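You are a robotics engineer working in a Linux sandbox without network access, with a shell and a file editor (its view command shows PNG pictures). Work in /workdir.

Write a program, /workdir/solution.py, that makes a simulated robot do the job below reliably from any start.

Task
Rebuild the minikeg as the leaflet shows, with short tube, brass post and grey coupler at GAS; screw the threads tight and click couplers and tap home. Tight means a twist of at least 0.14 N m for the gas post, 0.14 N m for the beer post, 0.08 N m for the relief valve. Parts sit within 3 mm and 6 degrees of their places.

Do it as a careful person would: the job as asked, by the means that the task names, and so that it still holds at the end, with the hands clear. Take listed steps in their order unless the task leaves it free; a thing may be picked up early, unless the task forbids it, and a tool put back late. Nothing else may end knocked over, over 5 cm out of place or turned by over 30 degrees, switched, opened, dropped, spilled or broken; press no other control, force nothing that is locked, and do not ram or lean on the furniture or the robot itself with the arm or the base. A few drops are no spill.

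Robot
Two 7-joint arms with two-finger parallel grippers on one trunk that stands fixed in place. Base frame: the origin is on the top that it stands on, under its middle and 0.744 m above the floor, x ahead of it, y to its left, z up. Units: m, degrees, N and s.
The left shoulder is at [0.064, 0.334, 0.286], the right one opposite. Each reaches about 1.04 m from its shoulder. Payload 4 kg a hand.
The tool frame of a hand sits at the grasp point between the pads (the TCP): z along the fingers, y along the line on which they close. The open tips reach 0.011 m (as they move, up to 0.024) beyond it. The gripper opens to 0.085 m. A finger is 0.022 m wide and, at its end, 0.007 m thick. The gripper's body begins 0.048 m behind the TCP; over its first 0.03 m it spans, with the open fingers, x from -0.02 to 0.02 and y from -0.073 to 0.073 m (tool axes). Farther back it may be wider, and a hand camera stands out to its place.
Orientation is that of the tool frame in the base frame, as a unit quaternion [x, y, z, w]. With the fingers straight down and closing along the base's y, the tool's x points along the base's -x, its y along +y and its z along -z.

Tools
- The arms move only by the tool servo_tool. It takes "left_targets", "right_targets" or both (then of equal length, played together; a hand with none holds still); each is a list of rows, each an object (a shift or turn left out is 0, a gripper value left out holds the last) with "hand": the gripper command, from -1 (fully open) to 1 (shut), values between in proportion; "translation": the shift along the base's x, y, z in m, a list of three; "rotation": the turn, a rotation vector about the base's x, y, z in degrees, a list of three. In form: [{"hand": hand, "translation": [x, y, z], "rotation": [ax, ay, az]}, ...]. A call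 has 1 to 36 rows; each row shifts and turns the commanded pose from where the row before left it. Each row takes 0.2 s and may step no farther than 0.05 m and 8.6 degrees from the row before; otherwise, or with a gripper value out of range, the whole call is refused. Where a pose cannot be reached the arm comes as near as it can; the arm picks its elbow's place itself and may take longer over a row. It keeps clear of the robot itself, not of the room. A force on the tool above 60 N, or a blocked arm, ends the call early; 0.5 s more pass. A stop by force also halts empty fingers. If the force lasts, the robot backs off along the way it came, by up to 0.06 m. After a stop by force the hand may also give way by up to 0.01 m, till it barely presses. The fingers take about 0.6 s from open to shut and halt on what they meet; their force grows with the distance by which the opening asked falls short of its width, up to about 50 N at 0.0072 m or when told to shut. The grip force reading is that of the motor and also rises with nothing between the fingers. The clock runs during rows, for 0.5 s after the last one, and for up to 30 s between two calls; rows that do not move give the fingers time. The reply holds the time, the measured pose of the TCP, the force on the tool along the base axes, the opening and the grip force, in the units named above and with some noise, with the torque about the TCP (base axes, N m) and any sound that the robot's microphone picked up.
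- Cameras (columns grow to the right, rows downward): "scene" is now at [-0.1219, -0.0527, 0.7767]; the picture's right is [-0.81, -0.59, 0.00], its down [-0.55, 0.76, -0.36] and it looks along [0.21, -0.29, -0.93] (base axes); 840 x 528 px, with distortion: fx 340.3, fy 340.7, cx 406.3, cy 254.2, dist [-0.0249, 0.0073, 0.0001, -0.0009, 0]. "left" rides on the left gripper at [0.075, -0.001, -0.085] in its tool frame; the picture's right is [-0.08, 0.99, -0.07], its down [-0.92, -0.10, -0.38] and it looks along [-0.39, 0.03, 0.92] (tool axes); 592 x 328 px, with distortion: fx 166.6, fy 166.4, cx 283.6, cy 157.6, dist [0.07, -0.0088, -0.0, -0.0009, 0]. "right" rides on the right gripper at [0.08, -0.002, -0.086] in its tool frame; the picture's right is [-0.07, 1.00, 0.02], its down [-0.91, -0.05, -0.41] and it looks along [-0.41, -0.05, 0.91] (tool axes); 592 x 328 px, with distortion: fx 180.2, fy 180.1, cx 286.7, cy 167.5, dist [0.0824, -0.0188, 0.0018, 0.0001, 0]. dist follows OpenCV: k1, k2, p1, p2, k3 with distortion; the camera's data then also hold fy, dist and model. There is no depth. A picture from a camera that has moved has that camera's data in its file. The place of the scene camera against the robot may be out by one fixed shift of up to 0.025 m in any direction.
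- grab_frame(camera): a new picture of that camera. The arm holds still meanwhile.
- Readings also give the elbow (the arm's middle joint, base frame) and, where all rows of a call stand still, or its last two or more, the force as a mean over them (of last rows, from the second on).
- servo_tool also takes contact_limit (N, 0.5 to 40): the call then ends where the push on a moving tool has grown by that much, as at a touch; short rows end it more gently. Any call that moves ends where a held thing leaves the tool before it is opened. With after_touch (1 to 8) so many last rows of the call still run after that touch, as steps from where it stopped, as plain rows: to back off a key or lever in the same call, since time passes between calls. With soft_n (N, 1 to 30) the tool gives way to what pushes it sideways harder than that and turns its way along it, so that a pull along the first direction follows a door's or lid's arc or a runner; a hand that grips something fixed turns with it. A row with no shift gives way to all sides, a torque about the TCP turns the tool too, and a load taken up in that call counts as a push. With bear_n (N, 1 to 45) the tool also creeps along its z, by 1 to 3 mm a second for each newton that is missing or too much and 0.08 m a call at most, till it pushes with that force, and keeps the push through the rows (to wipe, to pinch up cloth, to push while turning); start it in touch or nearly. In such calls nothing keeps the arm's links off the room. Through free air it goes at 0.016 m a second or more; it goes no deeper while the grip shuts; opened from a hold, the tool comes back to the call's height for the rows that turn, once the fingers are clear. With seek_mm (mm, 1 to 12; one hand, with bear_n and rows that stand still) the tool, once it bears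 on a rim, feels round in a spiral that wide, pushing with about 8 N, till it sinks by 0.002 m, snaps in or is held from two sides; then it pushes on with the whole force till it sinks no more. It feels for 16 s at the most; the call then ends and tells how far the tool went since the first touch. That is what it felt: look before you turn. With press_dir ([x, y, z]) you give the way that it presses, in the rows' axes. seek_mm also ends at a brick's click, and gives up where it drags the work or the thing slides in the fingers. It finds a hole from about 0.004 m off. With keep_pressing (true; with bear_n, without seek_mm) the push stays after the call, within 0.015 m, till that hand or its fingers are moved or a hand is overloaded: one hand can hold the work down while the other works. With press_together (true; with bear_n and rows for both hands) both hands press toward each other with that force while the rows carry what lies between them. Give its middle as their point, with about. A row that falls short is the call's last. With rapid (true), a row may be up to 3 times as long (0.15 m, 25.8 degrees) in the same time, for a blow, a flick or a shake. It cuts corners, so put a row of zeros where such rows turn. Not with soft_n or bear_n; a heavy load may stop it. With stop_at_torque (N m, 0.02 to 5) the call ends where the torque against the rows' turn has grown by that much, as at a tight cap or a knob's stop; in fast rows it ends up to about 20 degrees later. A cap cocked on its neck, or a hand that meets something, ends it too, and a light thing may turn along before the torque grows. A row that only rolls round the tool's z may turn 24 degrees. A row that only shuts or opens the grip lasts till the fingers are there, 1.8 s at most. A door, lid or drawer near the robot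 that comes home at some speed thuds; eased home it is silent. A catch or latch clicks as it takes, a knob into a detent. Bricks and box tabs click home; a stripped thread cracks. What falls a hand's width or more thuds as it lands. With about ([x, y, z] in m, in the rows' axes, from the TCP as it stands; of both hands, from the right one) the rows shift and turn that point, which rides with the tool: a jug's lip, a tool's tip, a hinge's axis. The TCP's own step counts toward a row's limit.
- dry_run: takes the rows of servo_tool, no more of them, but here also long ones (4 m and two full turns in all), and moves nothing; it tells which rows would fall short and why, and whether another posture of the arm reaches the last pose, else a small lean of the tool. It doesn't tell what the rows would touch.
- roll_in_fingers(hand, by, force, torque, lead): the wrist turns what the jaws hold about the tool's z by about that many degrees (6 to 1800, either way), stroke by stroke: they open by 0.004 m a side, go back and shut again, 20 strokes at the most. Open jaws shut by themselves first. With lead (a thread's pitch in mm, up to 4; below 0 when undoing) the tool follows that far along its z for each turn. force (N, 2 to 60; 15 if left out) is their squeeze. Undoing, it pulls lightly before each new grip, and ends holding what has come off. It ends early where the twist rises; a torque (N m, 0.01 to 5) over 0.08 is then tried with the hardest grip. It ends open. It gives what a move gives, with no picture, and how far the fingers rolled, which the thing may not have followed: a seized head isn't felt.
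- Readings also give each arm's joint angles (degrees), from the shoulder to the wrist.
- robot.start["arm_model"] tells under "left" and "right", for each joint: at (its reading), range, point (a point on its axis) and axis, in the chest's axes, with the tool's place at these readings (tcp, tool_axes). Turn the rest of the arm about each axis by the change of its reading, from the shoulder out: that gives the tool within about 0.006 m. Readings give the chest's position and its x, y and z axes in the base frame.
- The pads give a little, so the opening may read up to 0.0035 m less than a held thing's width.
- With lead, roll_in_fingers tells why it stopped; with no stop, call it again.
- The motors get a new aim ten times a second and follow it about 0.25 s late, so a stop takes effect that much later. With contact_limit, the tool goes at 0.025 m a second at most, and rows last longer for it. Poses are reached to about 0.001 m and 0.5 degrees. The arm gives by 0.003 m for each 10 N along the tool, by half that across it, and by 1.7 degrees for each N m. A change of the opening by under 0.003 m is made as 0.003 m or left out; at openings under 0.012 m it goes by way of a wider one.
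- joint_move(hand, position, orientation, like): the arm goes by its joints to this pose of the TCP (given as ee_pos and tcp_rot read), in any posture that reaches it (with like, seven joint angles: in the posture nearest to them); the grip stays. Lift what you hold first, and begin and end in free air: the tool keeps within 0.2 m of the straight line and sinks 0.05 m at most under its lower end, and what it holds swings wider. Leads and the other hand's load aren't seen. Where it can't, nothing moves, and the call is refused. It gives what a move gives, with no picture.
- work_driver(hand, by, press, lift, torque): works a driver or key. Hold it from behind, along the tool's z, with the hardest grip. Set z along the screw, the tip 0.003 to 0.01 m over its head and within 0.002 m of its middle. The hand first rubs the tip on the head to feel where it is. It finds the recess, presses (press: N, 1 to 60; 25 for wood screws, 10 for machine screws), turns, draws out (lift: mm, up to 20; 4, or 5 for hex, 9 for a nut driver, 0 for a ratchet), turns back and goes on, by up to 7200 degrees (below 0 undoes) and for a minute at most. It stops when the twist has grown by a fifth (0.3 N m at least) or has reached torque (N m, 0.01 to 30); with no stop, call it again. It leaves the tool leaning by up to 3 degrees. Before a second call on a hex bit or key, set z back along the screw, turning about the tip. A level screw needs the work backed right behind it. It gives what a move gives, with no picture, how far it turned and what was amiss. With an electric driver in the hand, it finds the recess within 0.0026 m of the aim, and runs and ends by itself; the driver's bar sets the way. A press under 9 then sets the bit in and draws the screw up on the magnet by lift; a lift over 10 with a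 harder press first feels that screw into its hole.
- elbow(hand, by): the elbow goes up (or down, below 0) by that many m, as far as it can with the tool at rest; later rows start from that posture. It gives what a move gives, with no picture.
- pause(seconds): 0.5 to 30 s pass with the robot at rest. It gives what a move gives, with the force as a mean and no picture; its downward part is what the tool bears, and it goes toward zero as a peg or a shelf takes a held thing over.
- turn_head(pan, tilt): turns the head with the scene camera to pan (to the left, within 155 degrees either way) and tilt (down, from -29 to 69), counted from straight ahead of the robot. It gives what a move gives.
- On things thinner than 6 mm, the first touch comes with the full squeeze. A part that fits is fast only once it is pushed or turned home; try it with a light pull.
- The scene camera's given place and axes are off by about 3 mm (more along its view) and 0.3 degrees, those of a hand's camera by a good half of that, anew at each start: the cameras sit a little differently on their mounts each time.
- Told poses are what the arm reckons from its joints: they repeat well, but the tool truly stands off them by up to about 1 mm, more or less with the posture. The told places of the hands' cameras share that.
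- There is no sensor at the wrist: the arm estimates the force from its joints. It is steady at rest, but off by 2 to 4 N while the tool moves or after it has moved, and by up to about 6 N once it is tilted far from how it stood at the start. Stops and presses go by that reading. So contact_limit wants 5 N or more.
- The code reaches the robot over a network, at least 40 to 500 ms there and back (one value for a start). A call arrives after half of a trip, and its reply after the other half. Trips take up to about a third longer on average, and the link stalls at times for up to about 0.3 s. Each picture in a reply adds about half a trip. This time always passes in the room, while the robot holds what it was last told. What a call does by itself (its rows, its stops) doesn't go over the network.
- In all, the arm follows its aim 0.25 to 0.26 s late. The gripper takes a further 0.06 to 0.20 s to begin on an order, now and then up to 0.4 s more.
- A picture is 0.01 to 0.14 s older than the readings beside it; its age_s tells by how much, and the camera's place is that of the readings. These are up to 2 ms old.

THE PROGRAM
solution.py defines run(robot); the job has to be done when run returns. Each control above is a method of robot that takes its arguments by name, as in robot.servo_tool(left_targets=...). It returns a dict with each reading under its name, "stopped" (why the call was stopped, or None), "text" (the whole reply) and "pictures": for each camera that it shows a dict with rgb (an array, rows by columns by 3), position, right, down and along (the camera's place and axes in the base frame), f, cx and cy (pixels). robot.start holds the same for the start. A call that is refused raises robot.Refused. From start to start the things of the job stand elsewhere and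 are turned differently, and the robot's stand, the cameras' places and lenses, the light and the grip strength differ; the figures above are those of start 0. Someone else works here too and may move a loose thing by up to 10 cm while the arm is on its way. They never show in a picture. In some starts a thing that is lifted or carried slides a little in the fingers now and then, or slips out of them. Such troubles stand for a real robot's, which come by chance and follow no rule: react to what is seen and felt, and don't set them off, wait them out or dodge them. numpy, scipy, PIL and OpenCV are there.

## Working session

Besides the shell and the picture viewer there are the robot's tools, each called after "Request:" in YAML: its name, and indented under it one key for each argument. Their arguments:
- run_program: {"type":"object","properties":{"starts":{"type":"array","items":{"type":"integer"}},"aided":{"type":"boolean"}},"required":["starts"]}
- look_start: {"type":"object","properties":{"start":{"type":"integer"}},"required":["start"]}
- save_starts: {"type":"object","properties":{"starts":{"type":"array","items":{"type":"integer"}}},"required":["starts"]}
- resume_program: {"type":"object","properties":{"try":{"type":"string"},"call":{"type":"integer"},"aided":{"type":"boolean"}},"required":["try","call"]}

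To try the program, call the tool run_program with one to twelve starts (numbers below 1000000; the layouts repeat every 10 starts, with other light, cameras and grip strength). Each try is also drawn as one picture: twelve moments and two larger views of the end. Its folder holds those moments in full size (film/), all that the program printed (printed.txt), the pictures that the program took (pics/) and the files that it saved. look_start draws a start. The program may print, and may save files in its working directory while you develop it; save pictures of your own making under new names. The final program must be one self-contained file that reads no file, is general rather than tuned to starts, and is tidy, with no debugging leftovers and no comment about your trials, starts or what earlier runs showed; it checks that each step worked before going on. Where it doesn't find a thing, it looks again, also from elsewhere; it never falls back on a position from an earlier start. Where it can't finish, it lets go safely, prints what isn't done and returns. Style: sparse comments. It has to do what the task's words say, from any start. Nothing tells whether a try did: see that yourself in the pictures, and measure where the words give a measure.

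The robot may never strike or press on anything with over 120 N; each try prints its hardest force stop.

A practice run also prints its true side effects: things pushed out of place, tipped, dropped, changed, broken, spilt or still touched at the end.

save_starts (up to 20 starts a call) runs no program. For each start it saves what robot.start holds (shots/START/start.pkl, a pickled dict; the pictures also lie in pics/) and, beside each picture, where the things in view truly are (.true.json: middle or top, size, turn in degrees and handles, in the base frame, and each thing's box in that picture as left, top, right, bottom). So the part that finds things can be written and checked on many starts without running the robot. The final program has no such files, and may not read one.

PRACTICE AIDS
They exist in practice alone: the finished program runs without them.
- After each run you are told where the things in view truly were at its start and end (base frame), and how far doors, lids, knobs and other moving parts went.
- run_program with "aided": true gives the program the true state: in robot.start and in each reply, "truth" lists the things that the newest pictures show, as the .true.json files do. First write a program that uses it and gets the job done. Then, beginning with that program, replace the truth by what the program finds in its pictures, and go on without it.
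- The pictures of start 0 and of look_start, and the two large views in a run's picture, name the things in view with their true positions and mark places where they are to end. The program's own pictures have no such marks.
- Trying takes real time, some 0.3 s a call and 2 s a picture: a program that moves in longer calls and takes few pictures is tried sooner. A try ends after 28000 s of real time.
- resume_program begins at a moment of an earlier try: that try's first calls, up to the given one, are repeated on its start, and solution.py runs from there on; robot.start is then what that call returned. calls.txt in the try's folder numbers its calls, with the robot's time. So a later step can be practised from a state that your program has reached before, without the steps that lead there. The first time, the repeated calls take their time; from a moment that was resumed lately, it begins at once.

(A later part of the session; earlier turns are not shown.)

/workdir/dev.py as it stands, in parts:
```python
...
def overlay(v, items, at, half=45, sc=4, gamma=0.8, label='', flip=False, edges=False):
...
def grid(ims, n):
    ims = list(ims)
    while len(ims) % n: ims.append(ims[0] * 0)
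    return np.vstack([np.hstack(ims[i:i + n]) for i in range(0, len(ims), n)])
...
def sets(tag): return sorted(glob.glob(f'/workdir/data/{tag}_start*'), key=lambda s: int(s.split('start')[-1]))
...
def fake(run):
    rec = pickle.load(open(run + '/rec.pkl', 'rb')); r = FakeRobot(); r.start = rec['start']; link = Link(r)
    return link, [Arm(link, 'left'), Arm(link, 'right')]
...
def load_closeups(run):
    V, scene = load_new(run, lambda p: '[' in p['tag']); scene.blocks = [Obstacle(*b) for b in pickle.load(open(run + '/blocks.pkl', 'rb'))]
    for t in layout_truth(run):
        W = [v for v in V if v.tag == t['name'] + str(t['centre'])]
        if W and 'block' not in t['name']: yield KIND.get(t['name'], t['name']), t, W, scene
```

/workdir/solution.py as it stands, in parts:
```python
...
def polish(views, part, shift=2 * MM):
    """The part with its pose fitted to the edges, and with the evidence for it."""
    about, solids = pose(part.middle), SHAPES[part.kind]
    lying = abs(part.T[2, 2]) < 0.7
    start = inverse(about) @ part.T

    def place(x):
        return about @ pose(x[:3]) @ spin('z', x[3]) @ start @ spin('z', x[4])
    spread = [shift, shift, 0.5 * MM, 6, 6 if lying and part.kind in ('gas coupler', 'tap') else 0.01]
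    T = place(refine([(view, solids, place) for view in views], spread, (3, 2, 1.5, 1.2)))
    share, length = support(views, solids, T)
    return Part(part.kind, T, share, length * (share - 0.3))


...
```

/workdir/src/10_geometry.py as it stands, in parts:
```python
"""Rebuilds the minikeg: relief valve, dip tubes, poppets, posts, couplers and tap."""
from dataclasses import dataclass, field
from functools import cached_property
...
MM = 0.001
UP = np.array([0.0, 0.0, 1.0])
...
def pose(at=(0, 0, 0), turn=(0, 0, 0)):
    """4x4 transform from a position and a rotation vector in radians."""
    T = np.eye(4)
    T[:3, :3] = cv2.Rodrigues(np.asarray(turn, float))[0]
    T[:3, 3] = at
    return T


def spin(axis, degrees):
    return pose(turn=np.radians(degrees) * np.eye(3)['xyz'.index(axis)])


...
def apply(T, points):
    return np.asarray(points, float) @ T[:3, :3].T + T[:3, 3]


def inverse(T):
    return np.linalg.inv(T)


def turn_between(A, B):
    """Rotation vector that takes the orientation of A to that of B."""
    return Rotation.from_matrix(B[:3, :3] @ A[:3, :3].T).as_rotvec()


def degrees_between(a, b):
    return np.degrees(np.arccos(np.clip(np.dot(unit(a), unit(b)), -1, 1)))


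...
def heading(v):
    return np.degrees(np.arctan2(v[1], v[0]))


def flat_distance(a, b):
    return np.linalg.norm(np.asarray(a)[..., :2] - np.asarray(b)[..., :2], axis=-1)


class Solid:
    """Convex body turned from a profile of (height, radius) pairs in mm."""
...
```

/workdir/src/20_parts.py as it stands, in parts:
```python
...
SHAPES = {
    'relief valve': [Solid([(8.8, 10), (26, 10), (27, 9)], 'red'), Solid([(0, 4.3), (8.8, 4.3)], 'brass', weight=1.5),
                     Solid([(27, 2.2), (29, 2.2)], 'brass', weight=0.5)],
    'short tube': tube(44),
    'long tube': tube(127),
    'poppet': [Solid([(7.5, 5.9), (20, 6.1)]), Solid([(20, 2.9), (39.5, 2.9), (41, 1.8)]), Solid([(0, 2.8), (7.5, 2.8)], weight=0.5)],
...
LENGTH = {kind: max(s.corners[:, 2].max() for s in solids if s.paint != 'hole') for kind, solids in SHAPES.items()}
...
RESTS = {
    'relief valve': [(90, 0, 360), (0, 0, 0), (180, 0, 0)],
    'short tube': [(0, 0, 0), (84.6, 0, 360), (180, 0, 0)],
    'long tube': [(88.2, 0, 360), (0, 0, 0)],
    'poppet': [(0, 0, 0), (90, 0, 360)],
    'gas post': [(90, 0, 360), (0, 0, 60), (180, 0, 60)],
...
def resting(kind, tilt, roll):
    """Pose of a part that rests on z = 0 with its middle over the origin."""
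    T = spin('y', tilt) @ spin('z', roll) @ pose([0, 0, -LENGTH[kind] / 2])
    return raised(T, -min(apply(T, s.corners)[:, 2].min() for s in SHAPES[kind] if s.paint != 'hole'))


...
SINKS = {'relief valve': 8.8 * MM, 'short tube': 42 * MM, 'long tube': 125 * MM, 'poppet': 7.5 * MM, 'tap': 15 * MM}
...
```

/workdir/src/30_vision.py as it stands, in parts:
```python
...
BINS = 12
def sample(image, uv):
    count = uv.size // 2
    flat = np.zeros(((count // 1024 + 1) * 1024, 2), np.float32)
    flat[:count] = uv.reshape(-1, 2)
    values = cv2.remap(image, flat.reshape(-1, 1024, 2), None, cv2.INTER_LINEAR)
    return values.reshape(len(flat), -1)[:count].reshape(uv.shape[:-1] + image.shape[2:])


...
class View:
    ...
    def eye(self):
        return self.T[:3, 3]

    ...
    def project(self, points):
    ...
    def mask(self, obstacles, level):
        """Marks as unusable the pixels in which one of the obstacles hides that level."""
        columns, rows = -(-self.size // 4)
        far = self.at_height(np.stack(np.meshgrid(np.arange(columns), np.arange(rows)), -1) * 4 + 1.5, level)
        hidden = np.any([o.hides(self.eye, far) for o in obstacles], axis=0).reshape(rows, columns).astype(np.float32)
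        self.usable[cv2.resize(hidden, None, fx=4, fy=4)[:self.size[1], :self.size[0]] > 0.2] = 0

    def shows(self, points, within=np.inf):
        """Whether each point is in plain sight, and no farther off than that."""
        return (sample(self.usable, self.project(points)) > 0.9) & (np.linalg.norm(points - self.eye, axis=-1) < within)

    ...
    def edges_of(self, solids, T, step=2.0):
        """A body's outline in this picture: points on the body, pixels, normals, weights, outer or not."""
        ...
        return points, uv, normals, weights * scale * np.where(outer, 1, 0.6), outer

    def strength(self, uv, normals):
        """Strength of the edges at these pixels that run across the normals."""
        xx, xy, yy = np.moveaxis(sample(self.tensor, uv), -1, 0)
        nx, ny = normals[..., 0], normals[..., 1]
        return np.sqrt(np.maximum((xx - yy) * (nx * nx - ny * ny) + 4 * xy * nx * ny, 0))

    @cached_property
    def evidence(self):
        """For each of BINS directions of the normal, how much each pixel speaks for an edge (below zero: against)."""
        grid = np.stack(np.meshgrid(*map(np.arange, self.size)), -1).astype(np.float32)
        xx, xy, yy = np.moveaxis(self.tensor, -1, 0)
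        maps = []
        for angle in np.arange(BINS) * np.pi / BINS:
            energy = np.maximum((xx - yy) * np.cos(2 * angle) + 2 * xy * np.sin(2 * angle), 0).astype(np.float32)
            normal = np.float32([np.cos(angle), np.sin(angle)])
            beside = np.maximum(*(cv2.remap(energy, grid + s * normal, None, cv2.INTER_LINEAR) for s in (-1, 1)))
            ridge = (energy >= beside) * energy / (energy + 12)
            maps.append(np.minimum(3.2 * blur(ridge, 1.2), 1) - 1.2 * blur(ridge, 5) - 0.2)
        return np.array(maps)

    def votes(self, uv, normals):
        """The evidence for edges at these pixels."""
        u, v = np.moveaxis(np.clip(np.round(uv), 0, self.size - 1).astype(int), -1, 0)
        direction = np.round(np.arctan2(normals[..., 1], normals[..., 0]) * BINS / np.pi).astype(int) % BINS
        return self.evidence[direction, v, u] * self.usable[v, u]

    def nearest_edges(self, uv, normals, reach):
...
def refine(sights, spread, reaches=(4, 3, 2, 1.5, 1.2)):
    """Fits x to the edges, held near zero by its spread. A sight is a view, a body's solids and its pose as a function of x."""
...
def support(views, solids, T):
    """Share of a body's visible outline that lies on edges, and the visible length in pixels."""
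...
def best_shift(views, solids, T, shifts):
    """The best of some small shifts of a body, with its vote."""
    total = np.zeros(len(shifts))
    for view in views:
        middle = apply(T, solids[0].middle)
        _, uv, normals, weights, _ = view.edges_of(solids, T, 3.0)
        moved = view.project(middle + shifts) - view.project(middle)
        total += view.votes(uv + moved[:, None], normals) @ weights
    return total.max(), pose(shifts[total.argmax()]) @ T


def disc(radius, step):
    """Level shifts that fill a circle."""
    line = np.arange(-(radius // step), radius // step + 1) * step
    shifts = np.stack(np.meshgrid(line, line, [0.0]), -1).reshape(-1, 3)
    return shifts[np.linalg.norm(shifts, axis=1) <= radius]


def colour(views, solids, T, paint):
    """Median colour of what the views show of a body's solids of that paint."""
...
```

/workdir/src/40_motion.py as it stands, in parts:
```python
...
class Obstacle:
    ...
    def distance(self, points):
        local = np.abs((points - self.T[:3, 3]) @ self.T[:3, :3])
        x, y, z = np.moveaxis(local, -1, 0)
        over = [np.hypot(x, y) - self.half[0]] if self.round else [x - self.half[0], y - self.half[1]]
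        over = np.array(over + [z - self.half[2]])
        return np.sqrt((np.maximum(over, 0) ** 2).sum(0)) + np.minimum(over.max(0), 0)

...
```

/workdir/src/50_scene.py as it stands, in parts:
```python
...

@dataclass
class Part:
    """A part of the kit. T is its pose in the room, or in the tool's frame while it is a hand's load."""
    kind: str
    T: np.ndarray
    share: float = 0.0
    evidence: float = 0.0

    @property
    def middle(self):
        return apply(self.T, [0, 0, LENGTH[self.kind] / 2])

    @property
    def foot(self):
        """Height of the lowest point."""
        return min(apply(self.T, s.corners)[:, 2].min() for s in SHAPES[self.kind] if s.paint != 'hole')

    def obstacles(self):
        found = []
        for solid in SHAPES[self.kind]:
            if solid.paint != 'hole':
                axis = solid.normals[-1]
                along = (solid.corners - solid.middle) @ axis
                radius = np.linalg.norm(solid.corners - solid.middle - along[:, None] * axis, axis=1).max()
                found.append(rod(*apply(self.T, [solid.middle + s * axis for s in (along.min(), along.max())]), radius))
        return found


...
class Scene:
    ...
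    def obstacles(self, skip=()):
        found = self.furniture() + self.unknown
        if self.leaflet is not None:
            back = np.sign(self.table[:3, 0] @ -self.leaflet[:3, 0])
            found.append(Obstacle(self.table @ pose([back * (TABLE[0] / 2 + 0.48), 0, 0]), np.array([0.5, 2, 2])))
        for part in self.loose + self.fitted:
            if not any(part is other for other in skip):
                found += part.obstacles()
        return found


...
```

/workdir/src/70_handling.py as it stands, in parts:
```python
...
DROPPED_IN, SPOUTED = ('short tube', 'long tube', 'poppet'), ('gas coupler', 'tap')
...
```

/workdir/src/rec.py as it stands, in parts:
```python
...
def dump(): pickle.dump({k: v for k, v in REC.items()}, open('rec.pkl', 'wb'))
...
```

View /workdir/v/a.png

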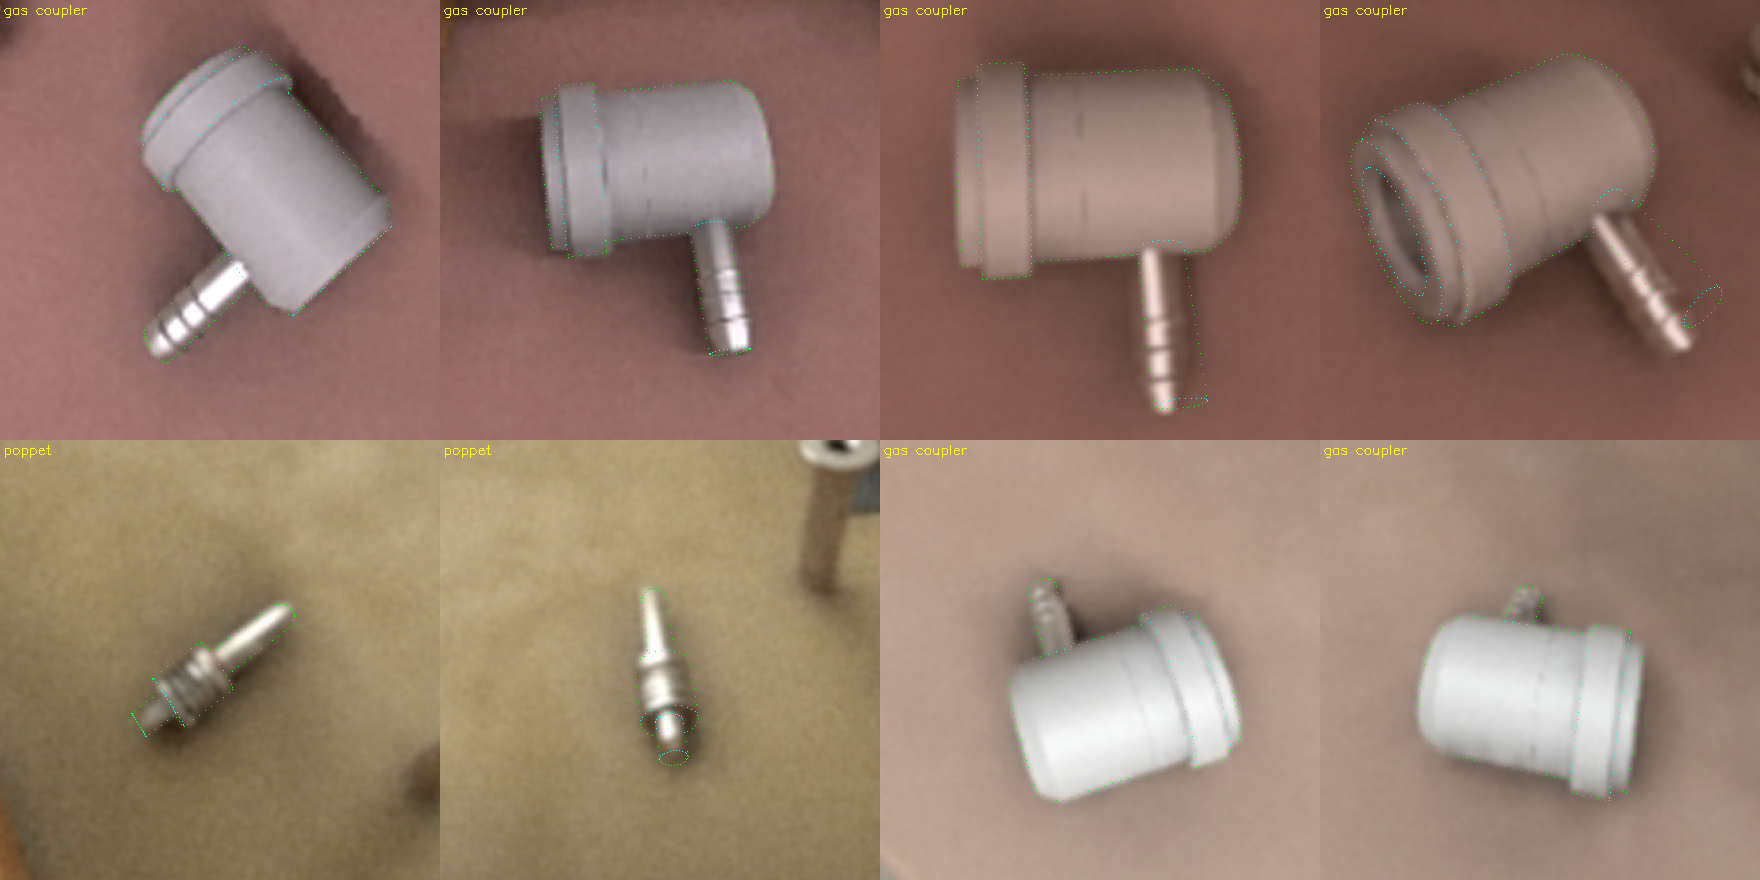

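```bash
cd /workdir; grep -h -A7 -m2 '^stand' runs/011_start26/printed.txt | cut -c1-200; grep -h -B1 -A2 'touch:' runs/01[01]_start26/printed.txt | cut -c1-330 | head -30; for n in 30 31 32 33 34 35 36 37 38 39; do python3 - <<E
import pickle,numpy as np
r=pickle.load(open('data/016_start$n/rec.pkl','rb')); k=r['truth']['party minikeg']; K=r['scene'][3]
print($n, k['foot_top_z'], round(r['scene'][0]*1000,1), k['yaw'], round(np.degrees(np.arctan2(K[1,0],K[0,0])),1), [(f[:3,3]*1000).round(1) for f in r['fix'].values()], [round(p['f']) for p in r['start']['pictures'].values()])
E
done
```

```text
stand [ 397.9 -166.    21.9] q [ 32.  46.   0. 102.  10.  51.  15.]
[292] above: pos [ 398.1 -165.2   25.4] F [ 0.6  1.  -1.4] Tq [-0.1  -0.02  0.  ] w 48.1 grip 40.7 stop None
[293] step: pos [ 398.1 -165.5   24.1] F [ 1.3  0.8 -1.2] Tq [-0.09  0.09 -0.01] w 48.1 grip 40.9 stop None
[294] step: pos [ 397.9 -165.6   23. ] F [ 1.3  0.  -1. ] Tq [0.02 0.03 0.05] w 48.1 grip 40.4 stop None
[295] step: pos [ 398.1 -165.5   22. ] F [2.4 0.4 0.9] Tq [-0.02  0.23  0.05] w 48.1 grip 41.0 stop None
[296] step: pos [ 398.1 -165.5   22. ] F [2.  0.1 3.6] Tq [0.   0.22 0.03] w 48.1 grip 40.5 stop None
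[297] open: pos [ 398.  -165.5   20.9] F [ 1.1  0.2 -0.6] Tq [-0.06  0.1   0.12] w 62.3 grip 0.1 stop None
found gas post [ 395.6 -169.4    8.8] [ 0.82 -0.58  0.  ] 0.78
--
stand [402.3 217.4  19.7] q [ 33.  69.   0.  76. -75.  64. 141.]
[324] above: pos [403.3 216.9  23. ] F [2.4 2.9 1.1] Tq [-0.28  0.18  0.51] w 30.0 grip 41.1 stop None
[325] step: pos [403.3 216.7  21.7] F [3.4 3.8 0.6] Tq [-0.35  0.24  0.68] w 30.0 grip 40.8 stop None
[326] step: pos [403.1 216.7  20.6] F [2.2 2.  3. ] Tq [-0.38  0.08  0.42] w 30.0 grip 40.7 stop None
[327] step: pos [403.1 216.7  20.6] F [1.7 1.2 5.5] Tq [-0.34  0.09  0.43] w 30.0 grip 39.9 stop None
[328] step: pos [403.2 216.7  20.5] F [1.3 0.4 7.1] Tq [-0.31  0.1   0.44] w 30.0 grip 40.8 stop None
[329] open: pos [403.1 216.5  20.2] F [2.2 2.2 2.7] Tq [-0.41  0.15  0.44] w 44.1 grip 0.0 stop None
found gas post [395.5 230.7  19.6] [0. 0. 1.] 0.67
--- state short tube_GAS_over at call 165 clock 229.6
[166] touch: pos [ 244.6 -323.7  209.4] F [4.6 0.6 2.9] Tq [-0.04  0.14  0.03] w 15.6 grip 40.6 stop None
   foot in keg [-58.1  -0.3 150.3]
[167] touch: pos [ 244.  -323.8  174.2] F [2.3 1.8 0.8] Tq [-0.2   0.1   0.14] w 15.6 grip 40.8 stop None
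   foot in keg [-58.1   0.7 115.1]
   TRUTH [([-58.0, 0.0, 138.0], 0, 44.0)]
--
--- state long tube_BEER_over at call 198 clock 267.7
[199] touch: pos [ 228.8 -208.8  290.7] F [1.9 0.  2.3] Tq [-0.21  0.32  0.15] w 16.0 grip 40.8 stop None
   foot in keg [ 58.2   0.7 148.6]
[200] touch: pos [ 229.  -208.3  174.3] F [0.3 1.6 0.2] Tq [-0.31  0.1   0.08] w 16.0 grip 40.5 stop None
   foot in keg [59.2  0.3 32.2]
   TRUTH [([59.0, 0.0, 95.0], 0, 116.0)]
--
--- state poppet_GAS_over at call 228 clock 304.2
[229] touch: pos [ 245.2 -323.4  193.1] F [1.6 2.  2. ] Tq [-0.21  0.25  0.1 ] w 6.5 grip 39.8 stop None
   foot in keg [-57.7  -0.8 150.4]
[230] touch: pos [ 245.4 -323.5  191.3] F [1.1 1.5 5.2] Tq [-0.12  0.27  0.13] w 6.5 grip 39.6 stop None
   foot in keg [-57.8  -1.  148.6]
   TRUTH [([-57.0, -1.0, 170.0], 0, -40.0), ([246.0, -2.0, 54.0], 0, -140.0)]
--
--- state poppet_BEER_over at call 260 clock 338.9
[261] touch: pos [ 229.2 -208.7  193.8] F [0.4 2.6 0.6] Tq [-0.33  0.1   0.03] w 6.5 grip 40.1 stop None
   foot in keg [5.820e+01 1.000e-01 1.511e+02]
[262] touch: pos [ 229.1 -208.5  191.4] F [1.3 0.  3. ] Tq [-0.05  0.29  0.06] w 6.5 grip 40.4 stop None
   foot in keg [ 58.4   0.2 148.7]
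   TRUTH [([-57.0, -1.0, 170.0], 0, -40.0), ([59.0, 1.0, 170.0], 1, 168.0)]
--
--- state gas post_over at call 355 clock 551.9
[356] touch: pos [ 244.3 -323.8  198.6] F [0.8 2.  0.1] Tq [-0.32  0.1   0.1 ] w 30.0 grip 40.6 stop None
30 [-0.004, 0.151] -4.0 93.0 92.8 [array([ 0.4,  1.1, -0.9]), array([-0. ,  0.5, -2.2])] [400, 161, 145]
31 [-0.008, 0.147] -7.2 -64.0 -63.7 [array([ 1.1,  0.2, -1.1]), array([-1.4,  1.4,  1.2])] [443, 188, 179]
32 [-0.004, 0.151] -4.5 107.0 106.8 [array([ 2. ,  0.3, -1.2]), array([-2.8,  2.7,  0.4])] [447, 180, 156]
33 [-0.001, 0.155] -1.5 -103.0 -103.1 [array([ 0.6, -0.2,  0.5]), array([-0.8,  3.4, -1.2])] [451, 159, 210]
34 [-0.004, 0.151] -5.2 -146.0 -146.0 [array([ 2.2, -3.9,  1. ]), array([ 0.4,  1.7, -4.2])] [452, 171, 150]
35 [-0.002, 0.153] -2.7 87.0 87.0 [array([ 3.5, -1.1, -2.9]), array([0.3, 3. , 0.7])] [351, 157, 172]
36 [-0.005, 0.151] -2.1 98.0 97.7 [array([-1.1,  0.6,  0.8]), array([ 0.4,  1.4, -3.1])] [391, 182, 183]
37 [-0.003, 0.152] -2.6 -143.0 -143.1 [array([ 1.2, -0.3, -0.4]), array([-1. ,  4.2, -1.5])] [379, 171, 185]
38 [-0.003, 0.153] -2.3 -22.0 -22.2 [array([ 2.1, -0.6, -0.5]), array([ 0.3,  2.5, -1.2])] [444, 220, 173]
39 [-0.005, 0.151] -5.0 57.0 57.5 [array([1.3, 0.7, 1.8]), array([ 2.9,  0.8, -5.1])] [380, 210, 164]
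```

```bash
cd /workdir
python3 -c "
from dev import *
l,a=fake('/workdir/data/016_start30'); print(np.degrees(a[0].low),np.degrees(a[0].high),np.degrees(a[1].low),np.degrees(a[1].high)); print(l.robot.start.keys()); print(l.robot.start['text'])"; grep -h 'roll_in' runs/012_start26/printed.txt runs/009_start26/printed.txt | cut -c1-300 | head; grep roll runs/012_start26/calls.txt | cut -c1-200 | head -12
```

```text
[-175. -126. -175.    2. -175. -117. -175.] [175. 126. 175. 145. 175. 117. 175.] [-175. -126. -175.    2. -175. -117. -175.] [175. 126. 175. 145. 175. 117. 175.]
dict_keys(['stopped', 'text', 'clock', 'left_ee_pos', 'left_tcp_rot', 'left_ft_force', 'left_ft_torque', 'left_gripper_width', 'left_finger_force', 'left_joint angles', 'left_elbow', 'right_ee_pos', 'right_tcp_rot', 'right_ft_force', 'right_ft_torque', 'right_gripper_width', 'right_finger_force', 'right_joint angles', 'right_elbow', 'chest position', 'chest axes', 'head pan, tilt', 'truth', 'pictures', 'arm_model'])
clock: 0.0
left_ee_pos: [0.4595, -0.0224, 0.4005]
left_tcp_rot: [0.0, 1.0, 0.001, 0.0]
left_ft_force: [0.0, 0.0, 0.0]
left_ft_torque: [0.0, 0.0, 0.0]
left_gripper_width: 0.0853
left_finger_force: 0.1
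left_joint angles: [41.2, 32.6, -0.3, 44.6, 0.2, 102.8, 138.6]
left_elbow: [0.2339, 0.1849, 0.64]
right_ee_pos: [0.4083, -0.6319, 0.3051]
right_tcp_rot: [0.0, 1.0, 0.0, 0.0]
right_ft_force: [0.0, 0.0, 0.0]
right_ft_torque: [0.0, 0.0, 0.0]
right_gripper_width: 0.0853
right_finger_force: 0.0
right_joint angles: [-34.4, 21.2, 10.0, 80.6, -3.7, 78.5, -135.5]
right_elbow: [0.1841, -0.4209, 0.678]
chest position: [0.0, -0.0001, 0.2857]
chest axes: [[1.0, 0.0002, 0.0], [-0.0002, 1.0, 0.0], [0.0, 0.0, 1.0]]
head pan, tilt: [-33.3, 63.3]
   [427 roll_in_fingers] stops so far: 1, the hardest at 60 N | fingers rolled: 750.0 | strokes: 5
   [428 roll_in_fingers] stops so far: 1, the hardest at 60 N | fingers rolled: 681.0 | strokes: 6 | stopped: the twist at the wrist rose to the torque asked for
   [429 roll_in_fingers] stops so far: 1, the hardest at 60 N | fingers rolled: 2.0 | strokes: 2 | stopped: the twist at the wrist rose to the torque asked for
   [443 roll_in_fingers] heard: thud | stops so far: 1, the hardest at 60 N | fingers rolled: 91.0 | strokes: 3 | stopped: the grip shut on nothing
   [444 roll_in_fingers] stops so far: 1, the hardest at 60 N | fingers rolled: 60.0 | strokes: 1
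   [455 roll_in_fingers] stops so far: 1, the hardest at 60 N | fingers rolled: 392.0 | strokes: 4 | stopped: the twist at the wrist rose to the torque asked for
   [456 roll_in_fingers] stops so far: 1, the hardest at 60 N | fingers rolled: 2.0 | strokes: 2 | stopped: the twist at the wrist rose to the torque asked for
138 266.4 s roll_in_fingers
139 286.6 s roll_in_fingers
359 596.0 s roll_in_fingers
360 598.8 s roll_in_fingers
427 745.5 s roll_in_fingers
428 813.9 s roll_in_fingers
429 825.8 s roll_in_fingers
443 863.7 s roll_in_fingers
444 869.9 s roll_in_fingers
455 921.2 s roll_in_fingers
456 932.5 s roll_in_fingers
```

```bash
cd /workdir; cat > src/55_match.py <<'E'


# ---------------------------------------------------------------- telling parts from pictures

# For each paint, a mix of the logarithms of red, green and blue, and how much it at least exceeds that of the surroundings.
PAINTS = {'red': ([1, -1, 0], 0.4), 'blue': ([-1, 0, 1], 0.4), 'brass': ([0, 1, -1], 0.22), 'steel': ([0, -1, 1], -0.22),
          'black': ([-1 / 3] * 3, 0.3), 'grey': ([1 / 3] * 3, -0.3)}
FOUND, GONE = 0.34, 0.22


def paint_margin(views, part, paint):
    """By how much the part's solids of that paint look the part; below zero if they do not."""
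    points = part.middle + disc(0.06, 0.01)
    around = np.vstack([sample(view.rgb, view.project(points[view.shows(points)])) for view in views] + [[110, 110, 110]])
    mix, least = PAINTS[paint]
    return np.log((colour(views, part.solids, part.T, paint) + 5) / (np.median(around, axis=0) + 5)) @ mix - least


def polish(views, part, shift=2 * MM, rise=0.5 * MM):
    """The part with its pose fitted to the edges, and with the evidence for it."""
    about = pose(part.middle)
    start = inverse(about) @ part.T

    def place(x):
        return about @ pose(x[:3]) @ spin('z', x[3]) @ start
    T = place(refine([(view, part.solids, place) for view in views], [shift, shift, rise, 6], (3, 2, 1.5, 1.2)))
    share, length = support(views, part.solids, T)
    paints = {solid.paint for solid in part.solids} & set(PAINTS)
    off_colour = sum(np.clip(0.075 - paint_margin(views, replace(part, T=T), paint) / 2, 0, 0.15) for paint in paints)
    return replace(part, T=T, share=share, evidence=length * (share - off_colour - 0.25))


def stances(kinds, spot, depth=0.0):
    """The ways in which parts can rest on a spot, or stand in a hole that deep; each with the turn after which it looks the same."""
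    if depth:
        sinks = {kind: min(SINKS[kind], depth) for kind in kinds if kind in SINKS}
        return [(Part(kind, pose(spot - sink * UP), sink), 360 * (kind == 'tap')) for kind, sink in sinks.items()]
    return [(Part(kind, pose(spot) @ resting(kind, tilt, roll)), period) for kind in kinds for tilt, roll, period in RESTS[kind]]


def recognise(views, options, radius):
    """The likeliest poses, within a radius, of parts in the stances given."""
    guesses = []
    for part, period in options:
        scale = max(view.scale(part.middle) for view in views)
        shifts, about = disc(radius, 1.8 / scale), pose(part.middle)
        step = np.clip(np.degrees(8 / (scale * LENGTH[part.kind])), 4, 12)
        tries = [best_shift(views, part.solids, about @ spin('z', yaw) @ inverse(about) @ part.T, shifts)
                 for yaw in np.arange(0, max(period, 1), step)]
        tries.sort(key=lambda t: -t[0])
        unlike = [t for t in tries if np.linalg.norm(turn_between(t[1], tries[0][1])) > 0.6]
        guesses += [(vote, replace(part, T=T)) for vote, T in tries[:1] + unlike[:1]]
    guesses.sort(key=lambda g: -g[0])
    return sorted((polish(views, part) for _, part in guesses[:8]), key=lambda part: -part.evidence)


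def in_doubt(guesses):
    """Whether another kind of part, or one that points another way, explains the pictures almost as well."""
    best = guesses[0]
    return any(other.evidence > 0.8 * best.evidence and (other.kind != best.kind or degrees_between(other.T[:3, 2], best.T[:3, 2]) > 30)
               for other in guesses)
E
python3 - <<'E'
p='src/10_geometry.py'; s=open(p).read()
s=s.replace("from dataclasses import dataclass, field","from collections import Counter\nfrom dataclasses import dataclass, replace")
open(p,'w').write(s)
p='src/20_parts.py'; s=open(p).read()
s=s.replace("Solid([(27, 2.2), (29, 2.2)], 'brass', weight=0.5)","Solid([(27, 2.2), (29, 2.2)], 'pin', weight=0.5)")
open(p,'w').write(s)
p='src/50_scene.py'; s=open(p).read()
s=s.replace('''    """A part of the kit. T is its pose in the room, or in the tool's frame while it is a hand's load."""
    kind: str
    T: np.ndarray
''','''    """A part of the kit: its pose, how deep it stands in a hole, and how well the pictures bear it out."""
    kind: str
    T: np.ndarray
    buried: float = 0.0
''')
s=s.replace('''@dataclass
class Part:''','''@dataclass(eq=False)
class Part:''')
s=s.replace('''    @property
    def middle(self):''','''    @cached_property
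    def solids(self):
        return SHAPES[self.kind] + [Solid([(-1, 17), (self.buried / MM, 17)], 'hole', weight=0)] * (self.buried > 0)

    @property
    def middle(self):''')
s=s.replace("if not any(part is other for other in skip):","if part not in skip:")
open(p,'w').write(s)
E
sed -i 's/\* (self.buried > 0)/* bool(self.buried)/' src/50_scene.py
cat > t7.py <<'E'
from dev import *
import time
L=[];out=[]
rng=np.random.default_rng(0)
for run in sets('016')[int(sys.argv[1])::2]:
    for kind,t,W,scene in load_closeups(run):
        z=scene.table_z
        c=np.array(t['centre']); blk=[b for b in scene.blocks if b.distance(np.array([*c[:2],z+.01]))<0 and t['tilt']<10]
        t0=time.time()
        if blk:
            slots=apply(blk[0].T,[[x,0,blk[0].half[2]] for x in (-.06,0,.06)]); spot=slots[flat_distance(slots,c).argmin()]
            G=recognise(W,stances(SHAPES,spot,2*blk[0].half[2]-.004),.005)
        else:
            spot=np.array([*(c[:2]+rng.uniform(-.012,.012,2)),z])
            for v in W: v.mask(scene.blocks, z+.015)
            G=recognise(W,stances([k for k in SHAPES if k not in ('tap','long tube')],spot),.028)
        g=G[0]
        oth=[h for h in G if h.kind!=g.kind or degrees_between(h.T[:3,2],g.T[:3,2])>30 or (g.kind in SPOUTED and degrees_between(h.T[:3,0],g.T[:3,0])>30)]
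        print(run[-2:],f'{kind:12s}','' if kind==g.kind else g.kind.upper(),f'{g.share:.2f} {g.evidence:4.0f}',((g.middle-(spot if blk else c))*1000).round()[:2], round((heading(g.T[:3,0])-t['yaw']+270)%360-180) if kind=='tap' else '',[(h.kind,round(h.evidence)) for h in oth[:1]],{p:round(float(paint_margin(W,g,p)),1) for p in PAINTS if p in [s.paint for s in g.solids]},'%.0fs'%(time.time()-t0))
        L+=[overlay(v,[(g.solids,g.T)],c,60,1.2,.8,run[-2:]+g.kind,flip=True) for v in W if blk]; out.append((run,kind,g.kind,g.T,g.buried,g.share))
cv2.imwrite(f'v/a{sys.argv[1]}.png',grid(L,12)); pickle.dump(out,open(f'fits{sys.argv[1]}.pkl','wb'))
E
(python3 t7.py 0 > o1.txt & python3 t7.py 1 > o2.txt; wait); cat o1.txt o2.txt | sort -k2,3
```

```text
30 beer coupler  0.62  170 [-0.  0.]  [('short tube', 36)] {'black': 0.3} 5s
31 beer coupler  0.64  209 [-0.  0.]  [('gas coupler', 85)] {'black': 0.3} 6s
32 beer coupler  0.77  246 [ 0. -0.]  [('gas coupler', 99)] {'black': 0.5} 4s
33 beer coupler  0.61  165 [1. 1.]  [('beer coupler', 51)] {'black': 0.7} 5s
34 beer coupler  0.61  181 [ 0. -0.]  [('gas coupler', 55)] {'black': 0.5} 5s
35 beer coupler  0.68  196 [-0.  1.]  [('gas coupler', 75)] {'black': 0.5} 4s
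36 beer coupler  0.64  194 [-1.  1.]  [('gas coupler', 73)] {'black': 0.4} 7s
37 beer coupler  0.63  184 [-0. -0.]  [('beer post', 49)] {'black': 0.3} 6s
38 beer coupler  0.31   44 [ 4. -1.]  [('poppet', 18)] {'black': 0.3} 19s
39 beer coupler  0.72  307 [-1.  0.]  [('gas coupler', 133)] {'black': 0.6} 11s
30 beer post     0.63  175 [ 0. -0.]  [('gas post', 106)] {'steel': 0.2} 4s
31 beer post     0.60  226 [-0.  0.]  [('gas post', 128)] {'steel': 0.4} 8s
32 beer post     0.59  167 [ 1. -0.]  [('beer post', 115)] {'steel': 0.5} 4s
33 beer post    POPPET 0.08  -42 [-24.   8.]  [('poppet', -51)] {'steel': 0.2} 14s
34 beer post     0.35   53 [-1. -1.]  [('beer post', 32)] {'steel': 0.3} 5s
35 beer post     0.53  141 [-2.  0.]  [('gas post', 65)] {'steel': 0.3} 4s
36 beer post     0.58  190 [-1. -1.]  [('gas post', 104)] {'steel': 0.2} 7s
37 beer post     0.61  236 [ 0. -0.]  [('gas post', 138)] {'steel': 0.4} 7s
38 beer post    POPPET 0.03  -59 [-9.  2.]  [('poppet', -65)] {'steel': 0.2} 16s
39 beer post     0.35   73 [-3.  1.]  [('poppet', 25)] {'steel': 0.3} 14s
30 gas coupler   0.68  265 [8. 5.]  [('gas coupler', 148)] {'steel': 0.3, 'grey': 0.6} 5s
31 gas coupler   0.65  283 [3. 9.]  [('gas coupler', 202)] {'steel': 0.3, 'grey': 0.7} 8s
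32 gas coupler   0.77  357 [8. 6.]  [('beer coupler', 195)] {'steel': 0.5, 'grey': 0.7} 7s
33 gas coupler   0.62  223 [-7.  6.]  [('gas coupler', 124)] {'steel': 0.4, 'grey': 0.3} 4s
34 gas coupler   0.66  264 [ 9. -2.]  [('gas coupler', 183)] {'steel': 0.2, 'grey': 0.7} 5s
35 gas coupler   0.69  228 [6. 9.]  [('gas coupler', 154)] {'steel': 0.3, 'grey': 0.7} 4s
36 gas coupler   0.62  246 [-11.  -0.]  [('gas coupler', 176)] {'steel': 0.3, 'grey': 0.7} 7s
37 gas coupler   0.58  239 [-8.  5.]  [('gas coupler', 156)] {'steel': 0.2, 'grey': 0.6} 6s
38 gas coupler   0.52  200 [-3. -8.]  [('gas coupler', 199)] {'steel': 0.2, 'grey': 0.7} 14s
39 gas coupler   0.74  382 [ 9. -1.]  [('gas coupler', 234)] {'steel': 0.2, 'grey': 0.2} 13s
30 gas post      0.69  227 [-0.  1.]  [('beer post', 150)] {'brass': 0.7} 5s
31 gas post      0.73  306 [-1. -0.]  [('beer post', 210)] {'brass': 0.5} 10s
32 gas post      0.77  310 [0. 0.]  [('beer post', 221)] {'brass': 0.2} 7s
33 gas post      0.65  179 [-0.  0.]  [('beer post', 113)] {'brass': 0.4} 4s
34 gas post      0.70  209 [ 0. -1.]  [('beer post', 139)] {'brass': 0.3} 5s
35 gas post      0.77  242 [-0.  0.]  [('beer post', 172)] {'brass': 0.3} 4s
36 gas post     POPPET 0.04  -37 [-19. -19.]  [('short tube', -47)] {'steel': 0.2} 7s
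37 gas post      0.73  271 [-0.  1.]  [('beer post', 187)] {'brass': 0.3} 7s
38 gas post      0.74  307 [ 0. -0.]  [('beer post', 213)] {'brass': 0.4} 14s
39 gas post      0.72  311 [-1. -1.]  [('beer post', 211)] {'brass': 0.5} 9s
30 long tube     0.69  111 [-1. -1.]  [('short tube', 5)] {'steel': 0.2} 0s
31 long tube     0.75  156 [-1. -1.]  [('poppet', 10)] {'steel': 0.4} 0s
32 long tube     0.75  127 [ 1. -2.]  [('short tube', 15)] {'steel': 0.4} 0s
33 long tube     0.75  173 [-1.  1.]  [('short tube', 7)] {'steel': 0.4} 0s
34 long tube     0.81  149 [ 1. -2.]  [('short tube', 0)] {'steel': 0.2} 0s
35 long tube     0.76  122 [-2. -2.]  [('short tube', 16)] {'steel': 0.2} 0s
36 long tube     0.72  106 [-1. -1.]  [('short tube', 11)] {'steel': 0.1} 0s
37 long tube     0.63  118 [ 1. -2.]  [('poppet', 6)] {'steel': 0.4} 0s
38 long tube     0.77  184 [-0. -1.]  [('short tube', 8)] {'steel': 0.3} 0s
39 long tube     0.81  188 [ 1. -2.]  [('short tube', 0)] {'steel': 0.2} 1s
33 poppet        0.37   29 [1. 1.]  [('short tube', 17)] {'steel': 0.4} 5s
34 poppet        0.50   46 [ 1. -0.]  [('short tube', 11)] {'steel': 0.2} 4s
38 poppet        0.50   61 [ 1. -1.]  [('short tube', 10)] {'steel': 0.2} 10s
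31 poppet        0.52   57 [-0. -0.]  [('short tube', 14)] {'steel': 0.3} 6s
37 poppet        0.54   55 [0. 0.]  [('short tube', 11)] {'steel': 0.3} 4s
33 poppet        0.59   47 [-1. -0.]  [('short tube', 24)] {'steel': 0.5} 0s
36 poppet        0.61   73 [-2.  1.]  [('short tube', 14)] {'steel': 0.3} 6s
30 poppet        0.65   54 [-0.  0.]  [('short tube', 19)] {'steel': 0.5} 0s
30 poppet        0.65   70 [ 0. -0.]  [('poppet', 16)] {'steel': 0.2} 5s
39 poppet        0.65   93 [-0. -0.]  [('poppet', 15)] {'steel': 0.2} 8s
35 poppet        0.66   54 [-0. -0.]  [('short tube', 19)] {'steel': 0.6} 0s
35 poppet        0.66   72 [-0. -0.]  [('short tube', 17)] {'steel': 0.3} 3s
36 poppet        0.69   69 [-0.  0.]  [('short tube', 14)] {'steel': 0.5} 0s
31 poppet        0.70   73 [0. 0.]  [('short tube', 14)] {'steel': 0.5} 0s
34 poppet        0.70   63 [ 1. -1.]  [('short tube', 17)] {'steel': 0.4} 0s
37 poppet        0.72   77 [ 0. -0.]  [('short tube', 20)] {'steel': 0.4} 0s
39 poppet        0.72   84 [-0. -0.]  [('short tube', 13)] {'steel': 0.4} 0s
38 poppet        0.75   93 [-0.  0.]  [('short tube', 20)] {'steel': 0.4} 1s
32 poppet        0.76   69 [-1. -1.]  [('short tube', 17)] {'steel': 0.5} 0s
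32 poppet        0.76  103 [ 1. -0.]  [('short tube', 24)] {'steel': 0.4} 5s
30 relief valve  0.57   97 [ 0. -1.]  [('relief valve', 37)] {'red': 0.4, 'brass': 0.4} 5s
31 relief valve  0.68   87 [-0.  1.]  [('relief valve', 37)] {'red': 0.7, 'brass': 0.1} 2s
32 relief valve  0.61   74 [0. 0.]  [('short tube', 2)] {'red': 0.5, 'brass': -0.0} 6s
33 relief valve  0.66  132 [-1.  1.]  [('relief valve', 31)] {'red': 0.6, 'brass': 0.3} 5s
34 relief valve  0.61  109 [-0. -2.]  [('relief valve', 42)] {'red': 0.5, 'brass': 0.1} 5s
35 relief valve  0.61  107 [1. 1.]  [('relief valve', 60)] {'red': 0.5, 'brass': 0.2} 5s
36 relief valve  0.60  115 [-1. -0.]  [('relief valve', 43)] {'red': 0.3, 'brass': 0.1} 6s
37 relief valve  0.68  124 [ 1. -0.]  [('relief valve', 50)] {'red': 0.5, 'brass': 0.3} 6s
38 relief valve  0.60  129 [2. 0.]  [('relief valve', 62)] {'red': 0.4, 'brass': 0.3} 10s
39 relief valve  0.63  145 [-2. -0.]  [('relief valve', 102)] {'red': 0.6, 'brass': 0.2} 12s
30 short tube    0.56   81 [0. 0.]  [('short tube', 5)] {'steel': 0.3} 4s
31 short tube    0.57  102 [ 1. -1.]  [('short tube', 2)] {'steel': 0.4} 6s
32 short tube    0.74  148 [ 0. -0.]  [('short tube', 24)] {'steel': 0.5} 6s
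33 short tube    0.64   88 [-0. -0.]  [('short tube', 21)] {'steel': 0.4} 4s
34 short tube    0.66   60 [ 1. -1.]  [('short tube', 25)] {'steel': 0.2} 2s
35 short tube    0.67  107 [-1.  1.]  [('short tube', 6)] {'steel': 0.3} 4s
36 short tube    0.74  150 [-1.  1.]  [('short tube', 29)] {'steel': 0.2} 5s
37 short tube    0.74  136 [0. 1.]  [('short tube', 15)] {'steel': 0.4} 4s
38 short tube    0.57  115 [1. 0.]  [('poppet', 2)] {'steel': 0.3} 11s
39 short tube    0.70  116 [0. 0.]  [('short tube', 5)] {'steel': 0.1} 10s
33 tap           0.50  112 [ 0. -2.] 1 [('tap', 52)] {'blue': 1.3, 'steel': 0.4} 0s
34 tap           0.55  138 [0. 1.] -1 [('tap', 93)] {'blue': 1.1, 'steel': 0.5} 0s
32 tap           0.56  117 [-2.  2.] 2 [('tap', 58)] {'blue': 1.2, 'steel': 0.5} 0s
37 tap           0.56  167 [-0.  2.] 0 [('tap', 107)] {'blue': 1.0, 'steel': 0.4} 0s
38 tap           0.61  222 [-1.  2.] -3 [('tap', 159)] {'blue': 1.3, 'steel': 0.5} 0s
30 tap           0.63  156 [1. 2.] -1 [('tap', 100)] {'blue': 1.2, 'steel': 0.5} 0s
35 tap           0.64  152 [1. 1.] -1 [('tap', 93)] {'blue': 1.1, 'steel': 0.4} 0s
36 tap           0.64  182 [2. 2.] -1 [('tap', 120)] {'blue': 1.2, 'steel': 0.3} 0s
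31 tap           0.65  201 [2. 1.] -2 [('tap', 123)] {'blue': 1.3, 'steel': 0.5} 0s
39 tap           0.67  243 [-1.  2.] 2 [('tap', 148)] {'blue': 1.3, 'steel': 0.5} 1s
```

```bash
cd /workdir; cat > t19.py <<'E'
from dev import *
L=[]
F=pickle.load(open('fits0.pkl','rb'))+pickle.load(open('fits1.pkl','rb'))
for n,want in ((38,'beer coupler'),(34,'beer post'),(39,'beer post'),(38,'gas coupler')):
    run=f'/workdir/data/016_start{n}'
    for kind,t,W,scene in load_closeups(run):
        if kind!=want or t['tilt']<10: continue
        c=np.array(t['centre']); spot=np.array([*c[:2],scene.table_z]); res=[]
        old=[f for f in F if f[0]==run and f[1]==kind][0][3]
        for tilt,roll,per in RESTS[kind][:2 if kind=='gas coupler' else 1]:
            tr=[best_shift(W,SHAPES[kind],pose(spot)@spin('z',y)@resting(kind,tilt,roll),disc(.015,.0007)) for y in range(0,360,2)]
            i=int(np.argmax([x[0] for x in tr])); p=polish(W,Part(kind,tr[i][1])); res.append((p.evidence,p)); print(n,kind,[round(tr[(i+k)%180][0]) for k in range(-5,6)],round(p.share,2),'old off',(old-p.T)[:3,3]*1000,np.degrees(turn_between(old,p.T)))
        g=max(res,key=lambda r:r[0])[1]
        L+=[overlay(v,[(SHAPES[g.kind],old)],c,55,4,.8,g.kind,flip=True) for v in W]
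cv2.imwrite('v/a.png',grid(L,4))
E
python3 t19.py
```

```text
38 beer coupler [101, 116, 146, 197, 277, 331, 314, 243, 170, 122, 104] 0.73 old off [ 3.4  -2.72  0.7 ] [ 0.    0.   -0.54]
34 beer post [96, 99, 113, 141, 156, 166, 146, 115, 97, 88, 71] 0.53 old off [ 0.52  0.5  -0.42] [-0.   -0.    5.25]
39 beer post [72, 92, 132, 172, 219, 219, 184, 131, 93, 69, 49] 0.54 old off [-3.03  1.38  0.09] [ 0.   -0.    0.44]
38 gas coupler [31, 50, 69, 71, 73, 74, 59, 61, 65, 52, 24] 0.52 old off [ 0.01 -0.01  0.02] [ 0.   -0.    0.06]
38 gas coupler [81, 90, 108, 112, 112, 120, 115, 81, 64, 31, 15] 0.43 old off [-0.26 -1.49 -0.08] [135.94 -52.9   10.28]
```

```bash
cd /workdir; python3 - <<'E'
p='src/30_vision.py'; s=open(p).read()
old=s[s.index("        middle = apply(T, solids[0].middle)\n        _, uv, normals, weights, _ = view.edges_of(solids, T, 3.0)"):s.index("    return total.max(), pose(shifts")]
new='''        points, uv, normals, weights, _ = view.edges_of(solids, T, 3.0)
        points = apply(T, np.vstack([solids[0].middle, points]))
        rates = (view.project(points + MM * np.eye(3)[:, None]) - view.project(points)) / MM
        moved = view.project(points[0] + shifts) - view.project(points[0])
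        total += view.votes(uv + moved[:, None] + np.tensordot(shifts, rates[:, 1:] - rates[:, :1], 1), normals) @ weights
'''
s=s.replace(old,new)
s=s.replace('''        u, v = np.moveaxis(np.clip(np.round(uv), 0, self.size - 1).astype(int), -1, 0)
        direction = np.round(np.arctan2(normals[..., 1], normals[..., 0]) * BINS / np.pi).astype(int) % BINS
        return self.evidence[direction, v, u] * self.usable[v, u]
''','''        u, v = (np.clip(uv[..., i] + 0.5, 0, self.size[i] - 1).astype(int) for i in (0, 1))
        direction = np.round(np.arctan2(normals[..., 1], normals[..., 0]) * BINS / np.pi).astype(int) % BINS
        pixel = v * self.size[0] + u
        return self.evidence.take(direction * self.usable.size + pixel) * self.usable.take(pixel)
''')
open(p,'w').write(s)
p='src/55_match.py'; s=open(p).read()
old=s[s.index('def recognise'):s.index('def in_doubt')]
new='''def turned_tries(views, part, yaws, shifts):
    """The part at each of these turns with its best shift, the highest vote first."""
    about = pose(part.middle)
    tries = [best_shift(views, part.solids, about @ spin('z', yaw) @ inverse(about) @ part.T, shifts) for yaw in yaws]
    return [(vote, replace(part, T=T)) for vote, T in sorted(tries, key=lambda t: -t[0])]


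def recognise(views, options, radius):
    """The likeliest poses, within a radius, of parts in the stances given."""
    pixel = 1 / max(view.scale(options[0][0].middle) for view in views)
    guesses = []
    for part, period in options:
        step = np.clip(np.degrees(8 * pixel / LENGTH[part.kind]), 4, 12)
        tries = turned_tries(views, part, np.arange(0, max(period, 1), step), disc(radius, 1.8 * pixel))
        unlike = [t for t in tries if np.linalg.norm(turn_between(t[1].T, tries[0][1].T)) > 0.6]
        for _, rough in tries[:2] + unlike[:1]:
            guesses += turned_tries(views, rough, step * np.linspace(-0.5, 0.5, 5 if period else 1), disc(3 * pixel, 0.7 * pixel))[:1]
    guesses.sort(key=lambda guess: -guess[0])
    return sorted((polish(views, part) for _, part in guesses[:10]), key=lambda part: -part.evidence)


'''
s=s.replace(old,new); open(p,'w').write(s)
E
sed -i 's/(-.06,0,.06)/(-.062,0,.062)/' t7.py
(python3 t7.py 0 > o1.txt & python3 t7.py 1 > o2.txt; wait); cat o1.txt o2.txt | sort -k2,3 | grep -E 'coupler|beer post|^33 poppet|tap' | cut -d'{' -f1;  cat o1.txt o2.txt | awk '{s+=$NF} END {print s/10}'
```

```text
30 beer coupler  0.62  170 [-0.  0.]  [('gas coupler', 53)] 
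31 beer coupler  0.65  218 [-0. -0.]  [('gas coupler', 89)] 
32 beer coupler  0.77  246 [ 0. -0.]  [('gas coupler', 99)] 
33 beer coupler  0.61  165 [1. 1.]  [('gas coupler', 52)] 
34 beer coupler  0.61  181 [ 0. -0.]  [('gas coupler', 55)] 
35 beer coupler  0.68  196 [-0.  1.]  [('gas coupler', 75)] 
36 beer coupler  0.64  194 [-1.  1.]  [('gas coupler', 73)] 
37 beer coupler  0.63  184 [-0. -0.]  [('gas coupler', 63)] 
38 beer coupler  0.73  334 [0. 1.]  [('gas coupler', 140)] 
39 beer coupler  0.72  307 [-1.  0.]  [('gas coupler', 133)] 
30 beer post     0.63  175 [ 0. -0.]  [('gas post', 107)] 
31 beer post     0.60  226 [-0.  0.]  [('gas post', 128)] 
32 beer post     0.59  167 [ 1. -0.]  [('beer post', 114)] 
33 beer post    POPPET 0.09  -39 [-25.   7.]  [('poppet', -53)] 
34 beer post     0.54  149 [ 0. -1.]  [('gas post', 71)] 
35 beer post     0.53  141 [-2.  0.]  [('gas post', 65)] 
36 beer post     0.58  190 [-1. -1.]  [('gas post', 104)] 
37 beer post     0.61  235 [ 0. -0.]  [('gas post', 138)] 
38 beer post    POPPET 0.03  -58 [-7. -2.]  [('poppet', -64)] 
39 beer post     0.54  210 [ 0. -1.]  [('beer post', 110)] 
30 gas coupler   0.68  266 [8. 5.]  [('gas coupler', 149)] 
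31 gas coupler   0.65  283 [3. 9.]  [('gas coupler', 203)] 
32 gas coupler   0.77  357 [8. 6.]  [('gas coupler', 230)] 
33 gas coupler   0.62  223 [-7.  6.]  [('gas coupler', 124)] 
34 gas coupler   0.66  264 [ 9. -2.]  [('gas coupler', 184)] 
35 gas coupler   0.69  228 [6. 9.]  [('gas coupler', 155)] 
36 gas coupler   0.62  247 [-11.  -1.]  [('gas coupler', 176)] 
37 gas coupler   0.58  238 [-8.  5.]  [('gas coupler', 156)] 
38 gas coupler   0.52  224 [-3. -8.]  [('gas coupler', 201)] 
39 gas coupler   0.74  382 [ 9. -1.]  [('gas coupler', 234)] 
30 gas post      0.69  228 [-0.  1.]  [('beer post', 150)] 
31 gas post      0.73  306 [-1. -0.]  [('beer post', 210)] 
32 gas post      0.77  310 [0. 0.]  [('beer post', 220)] 
33 gas post      0.65  179 [-0.  0.]  [('beer post', 112)] 
34 gas post      0.70  209 [ 0. -1.]  [('beer post', 139)] 
35 gas post      0.77  242 [-0.  0.]  [('beer post', 172)] 
37 gas post      0.73  271 [-0.  1.]  [('beer post', 187)] 
38 gas post      0.74  308 [ 0. -0.]  [('beer post', 213)] 
39 gas post      0.72  311 [-1. -1.]  [('beer post', 211)] 
33 poppet        0.43   42 [1. 0.]  [('poppet', 19)] 
33 poppet        0.60   47 [-1. -0.]  [('short tube', 24)] 
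33 tap           0.50  112 [-1. -1.] 1 [('tap', 58)] 
34 tap           0.55  137 [ 1. -1.] 0 [('tap', 97)] 
32 tap           0.56  117 [-1. -0.] 2 [('tap', 66)] 
37 tap           0.57  167 [0. 0.] 0 [('tap', 106)] 
38 tap           0.61  222 [-1.  0.] -3 [('tap', 160)] 
30 tap           0.63  157 [0. 0.] -1 [('tap', 101)] 
35 tap           0.64  152 [ 0. -0.] -1 [('tap', 95)] 
36 tap           0.64  182 [1. 0.] -1 [('tap', 118)] 
31 tap           0.65  201 [ 1. -0.] -2 [('tap', 126)] 
39 tap           0.67  243 [-0. -0.] 2 [('tap', 156)] 
78.4
```

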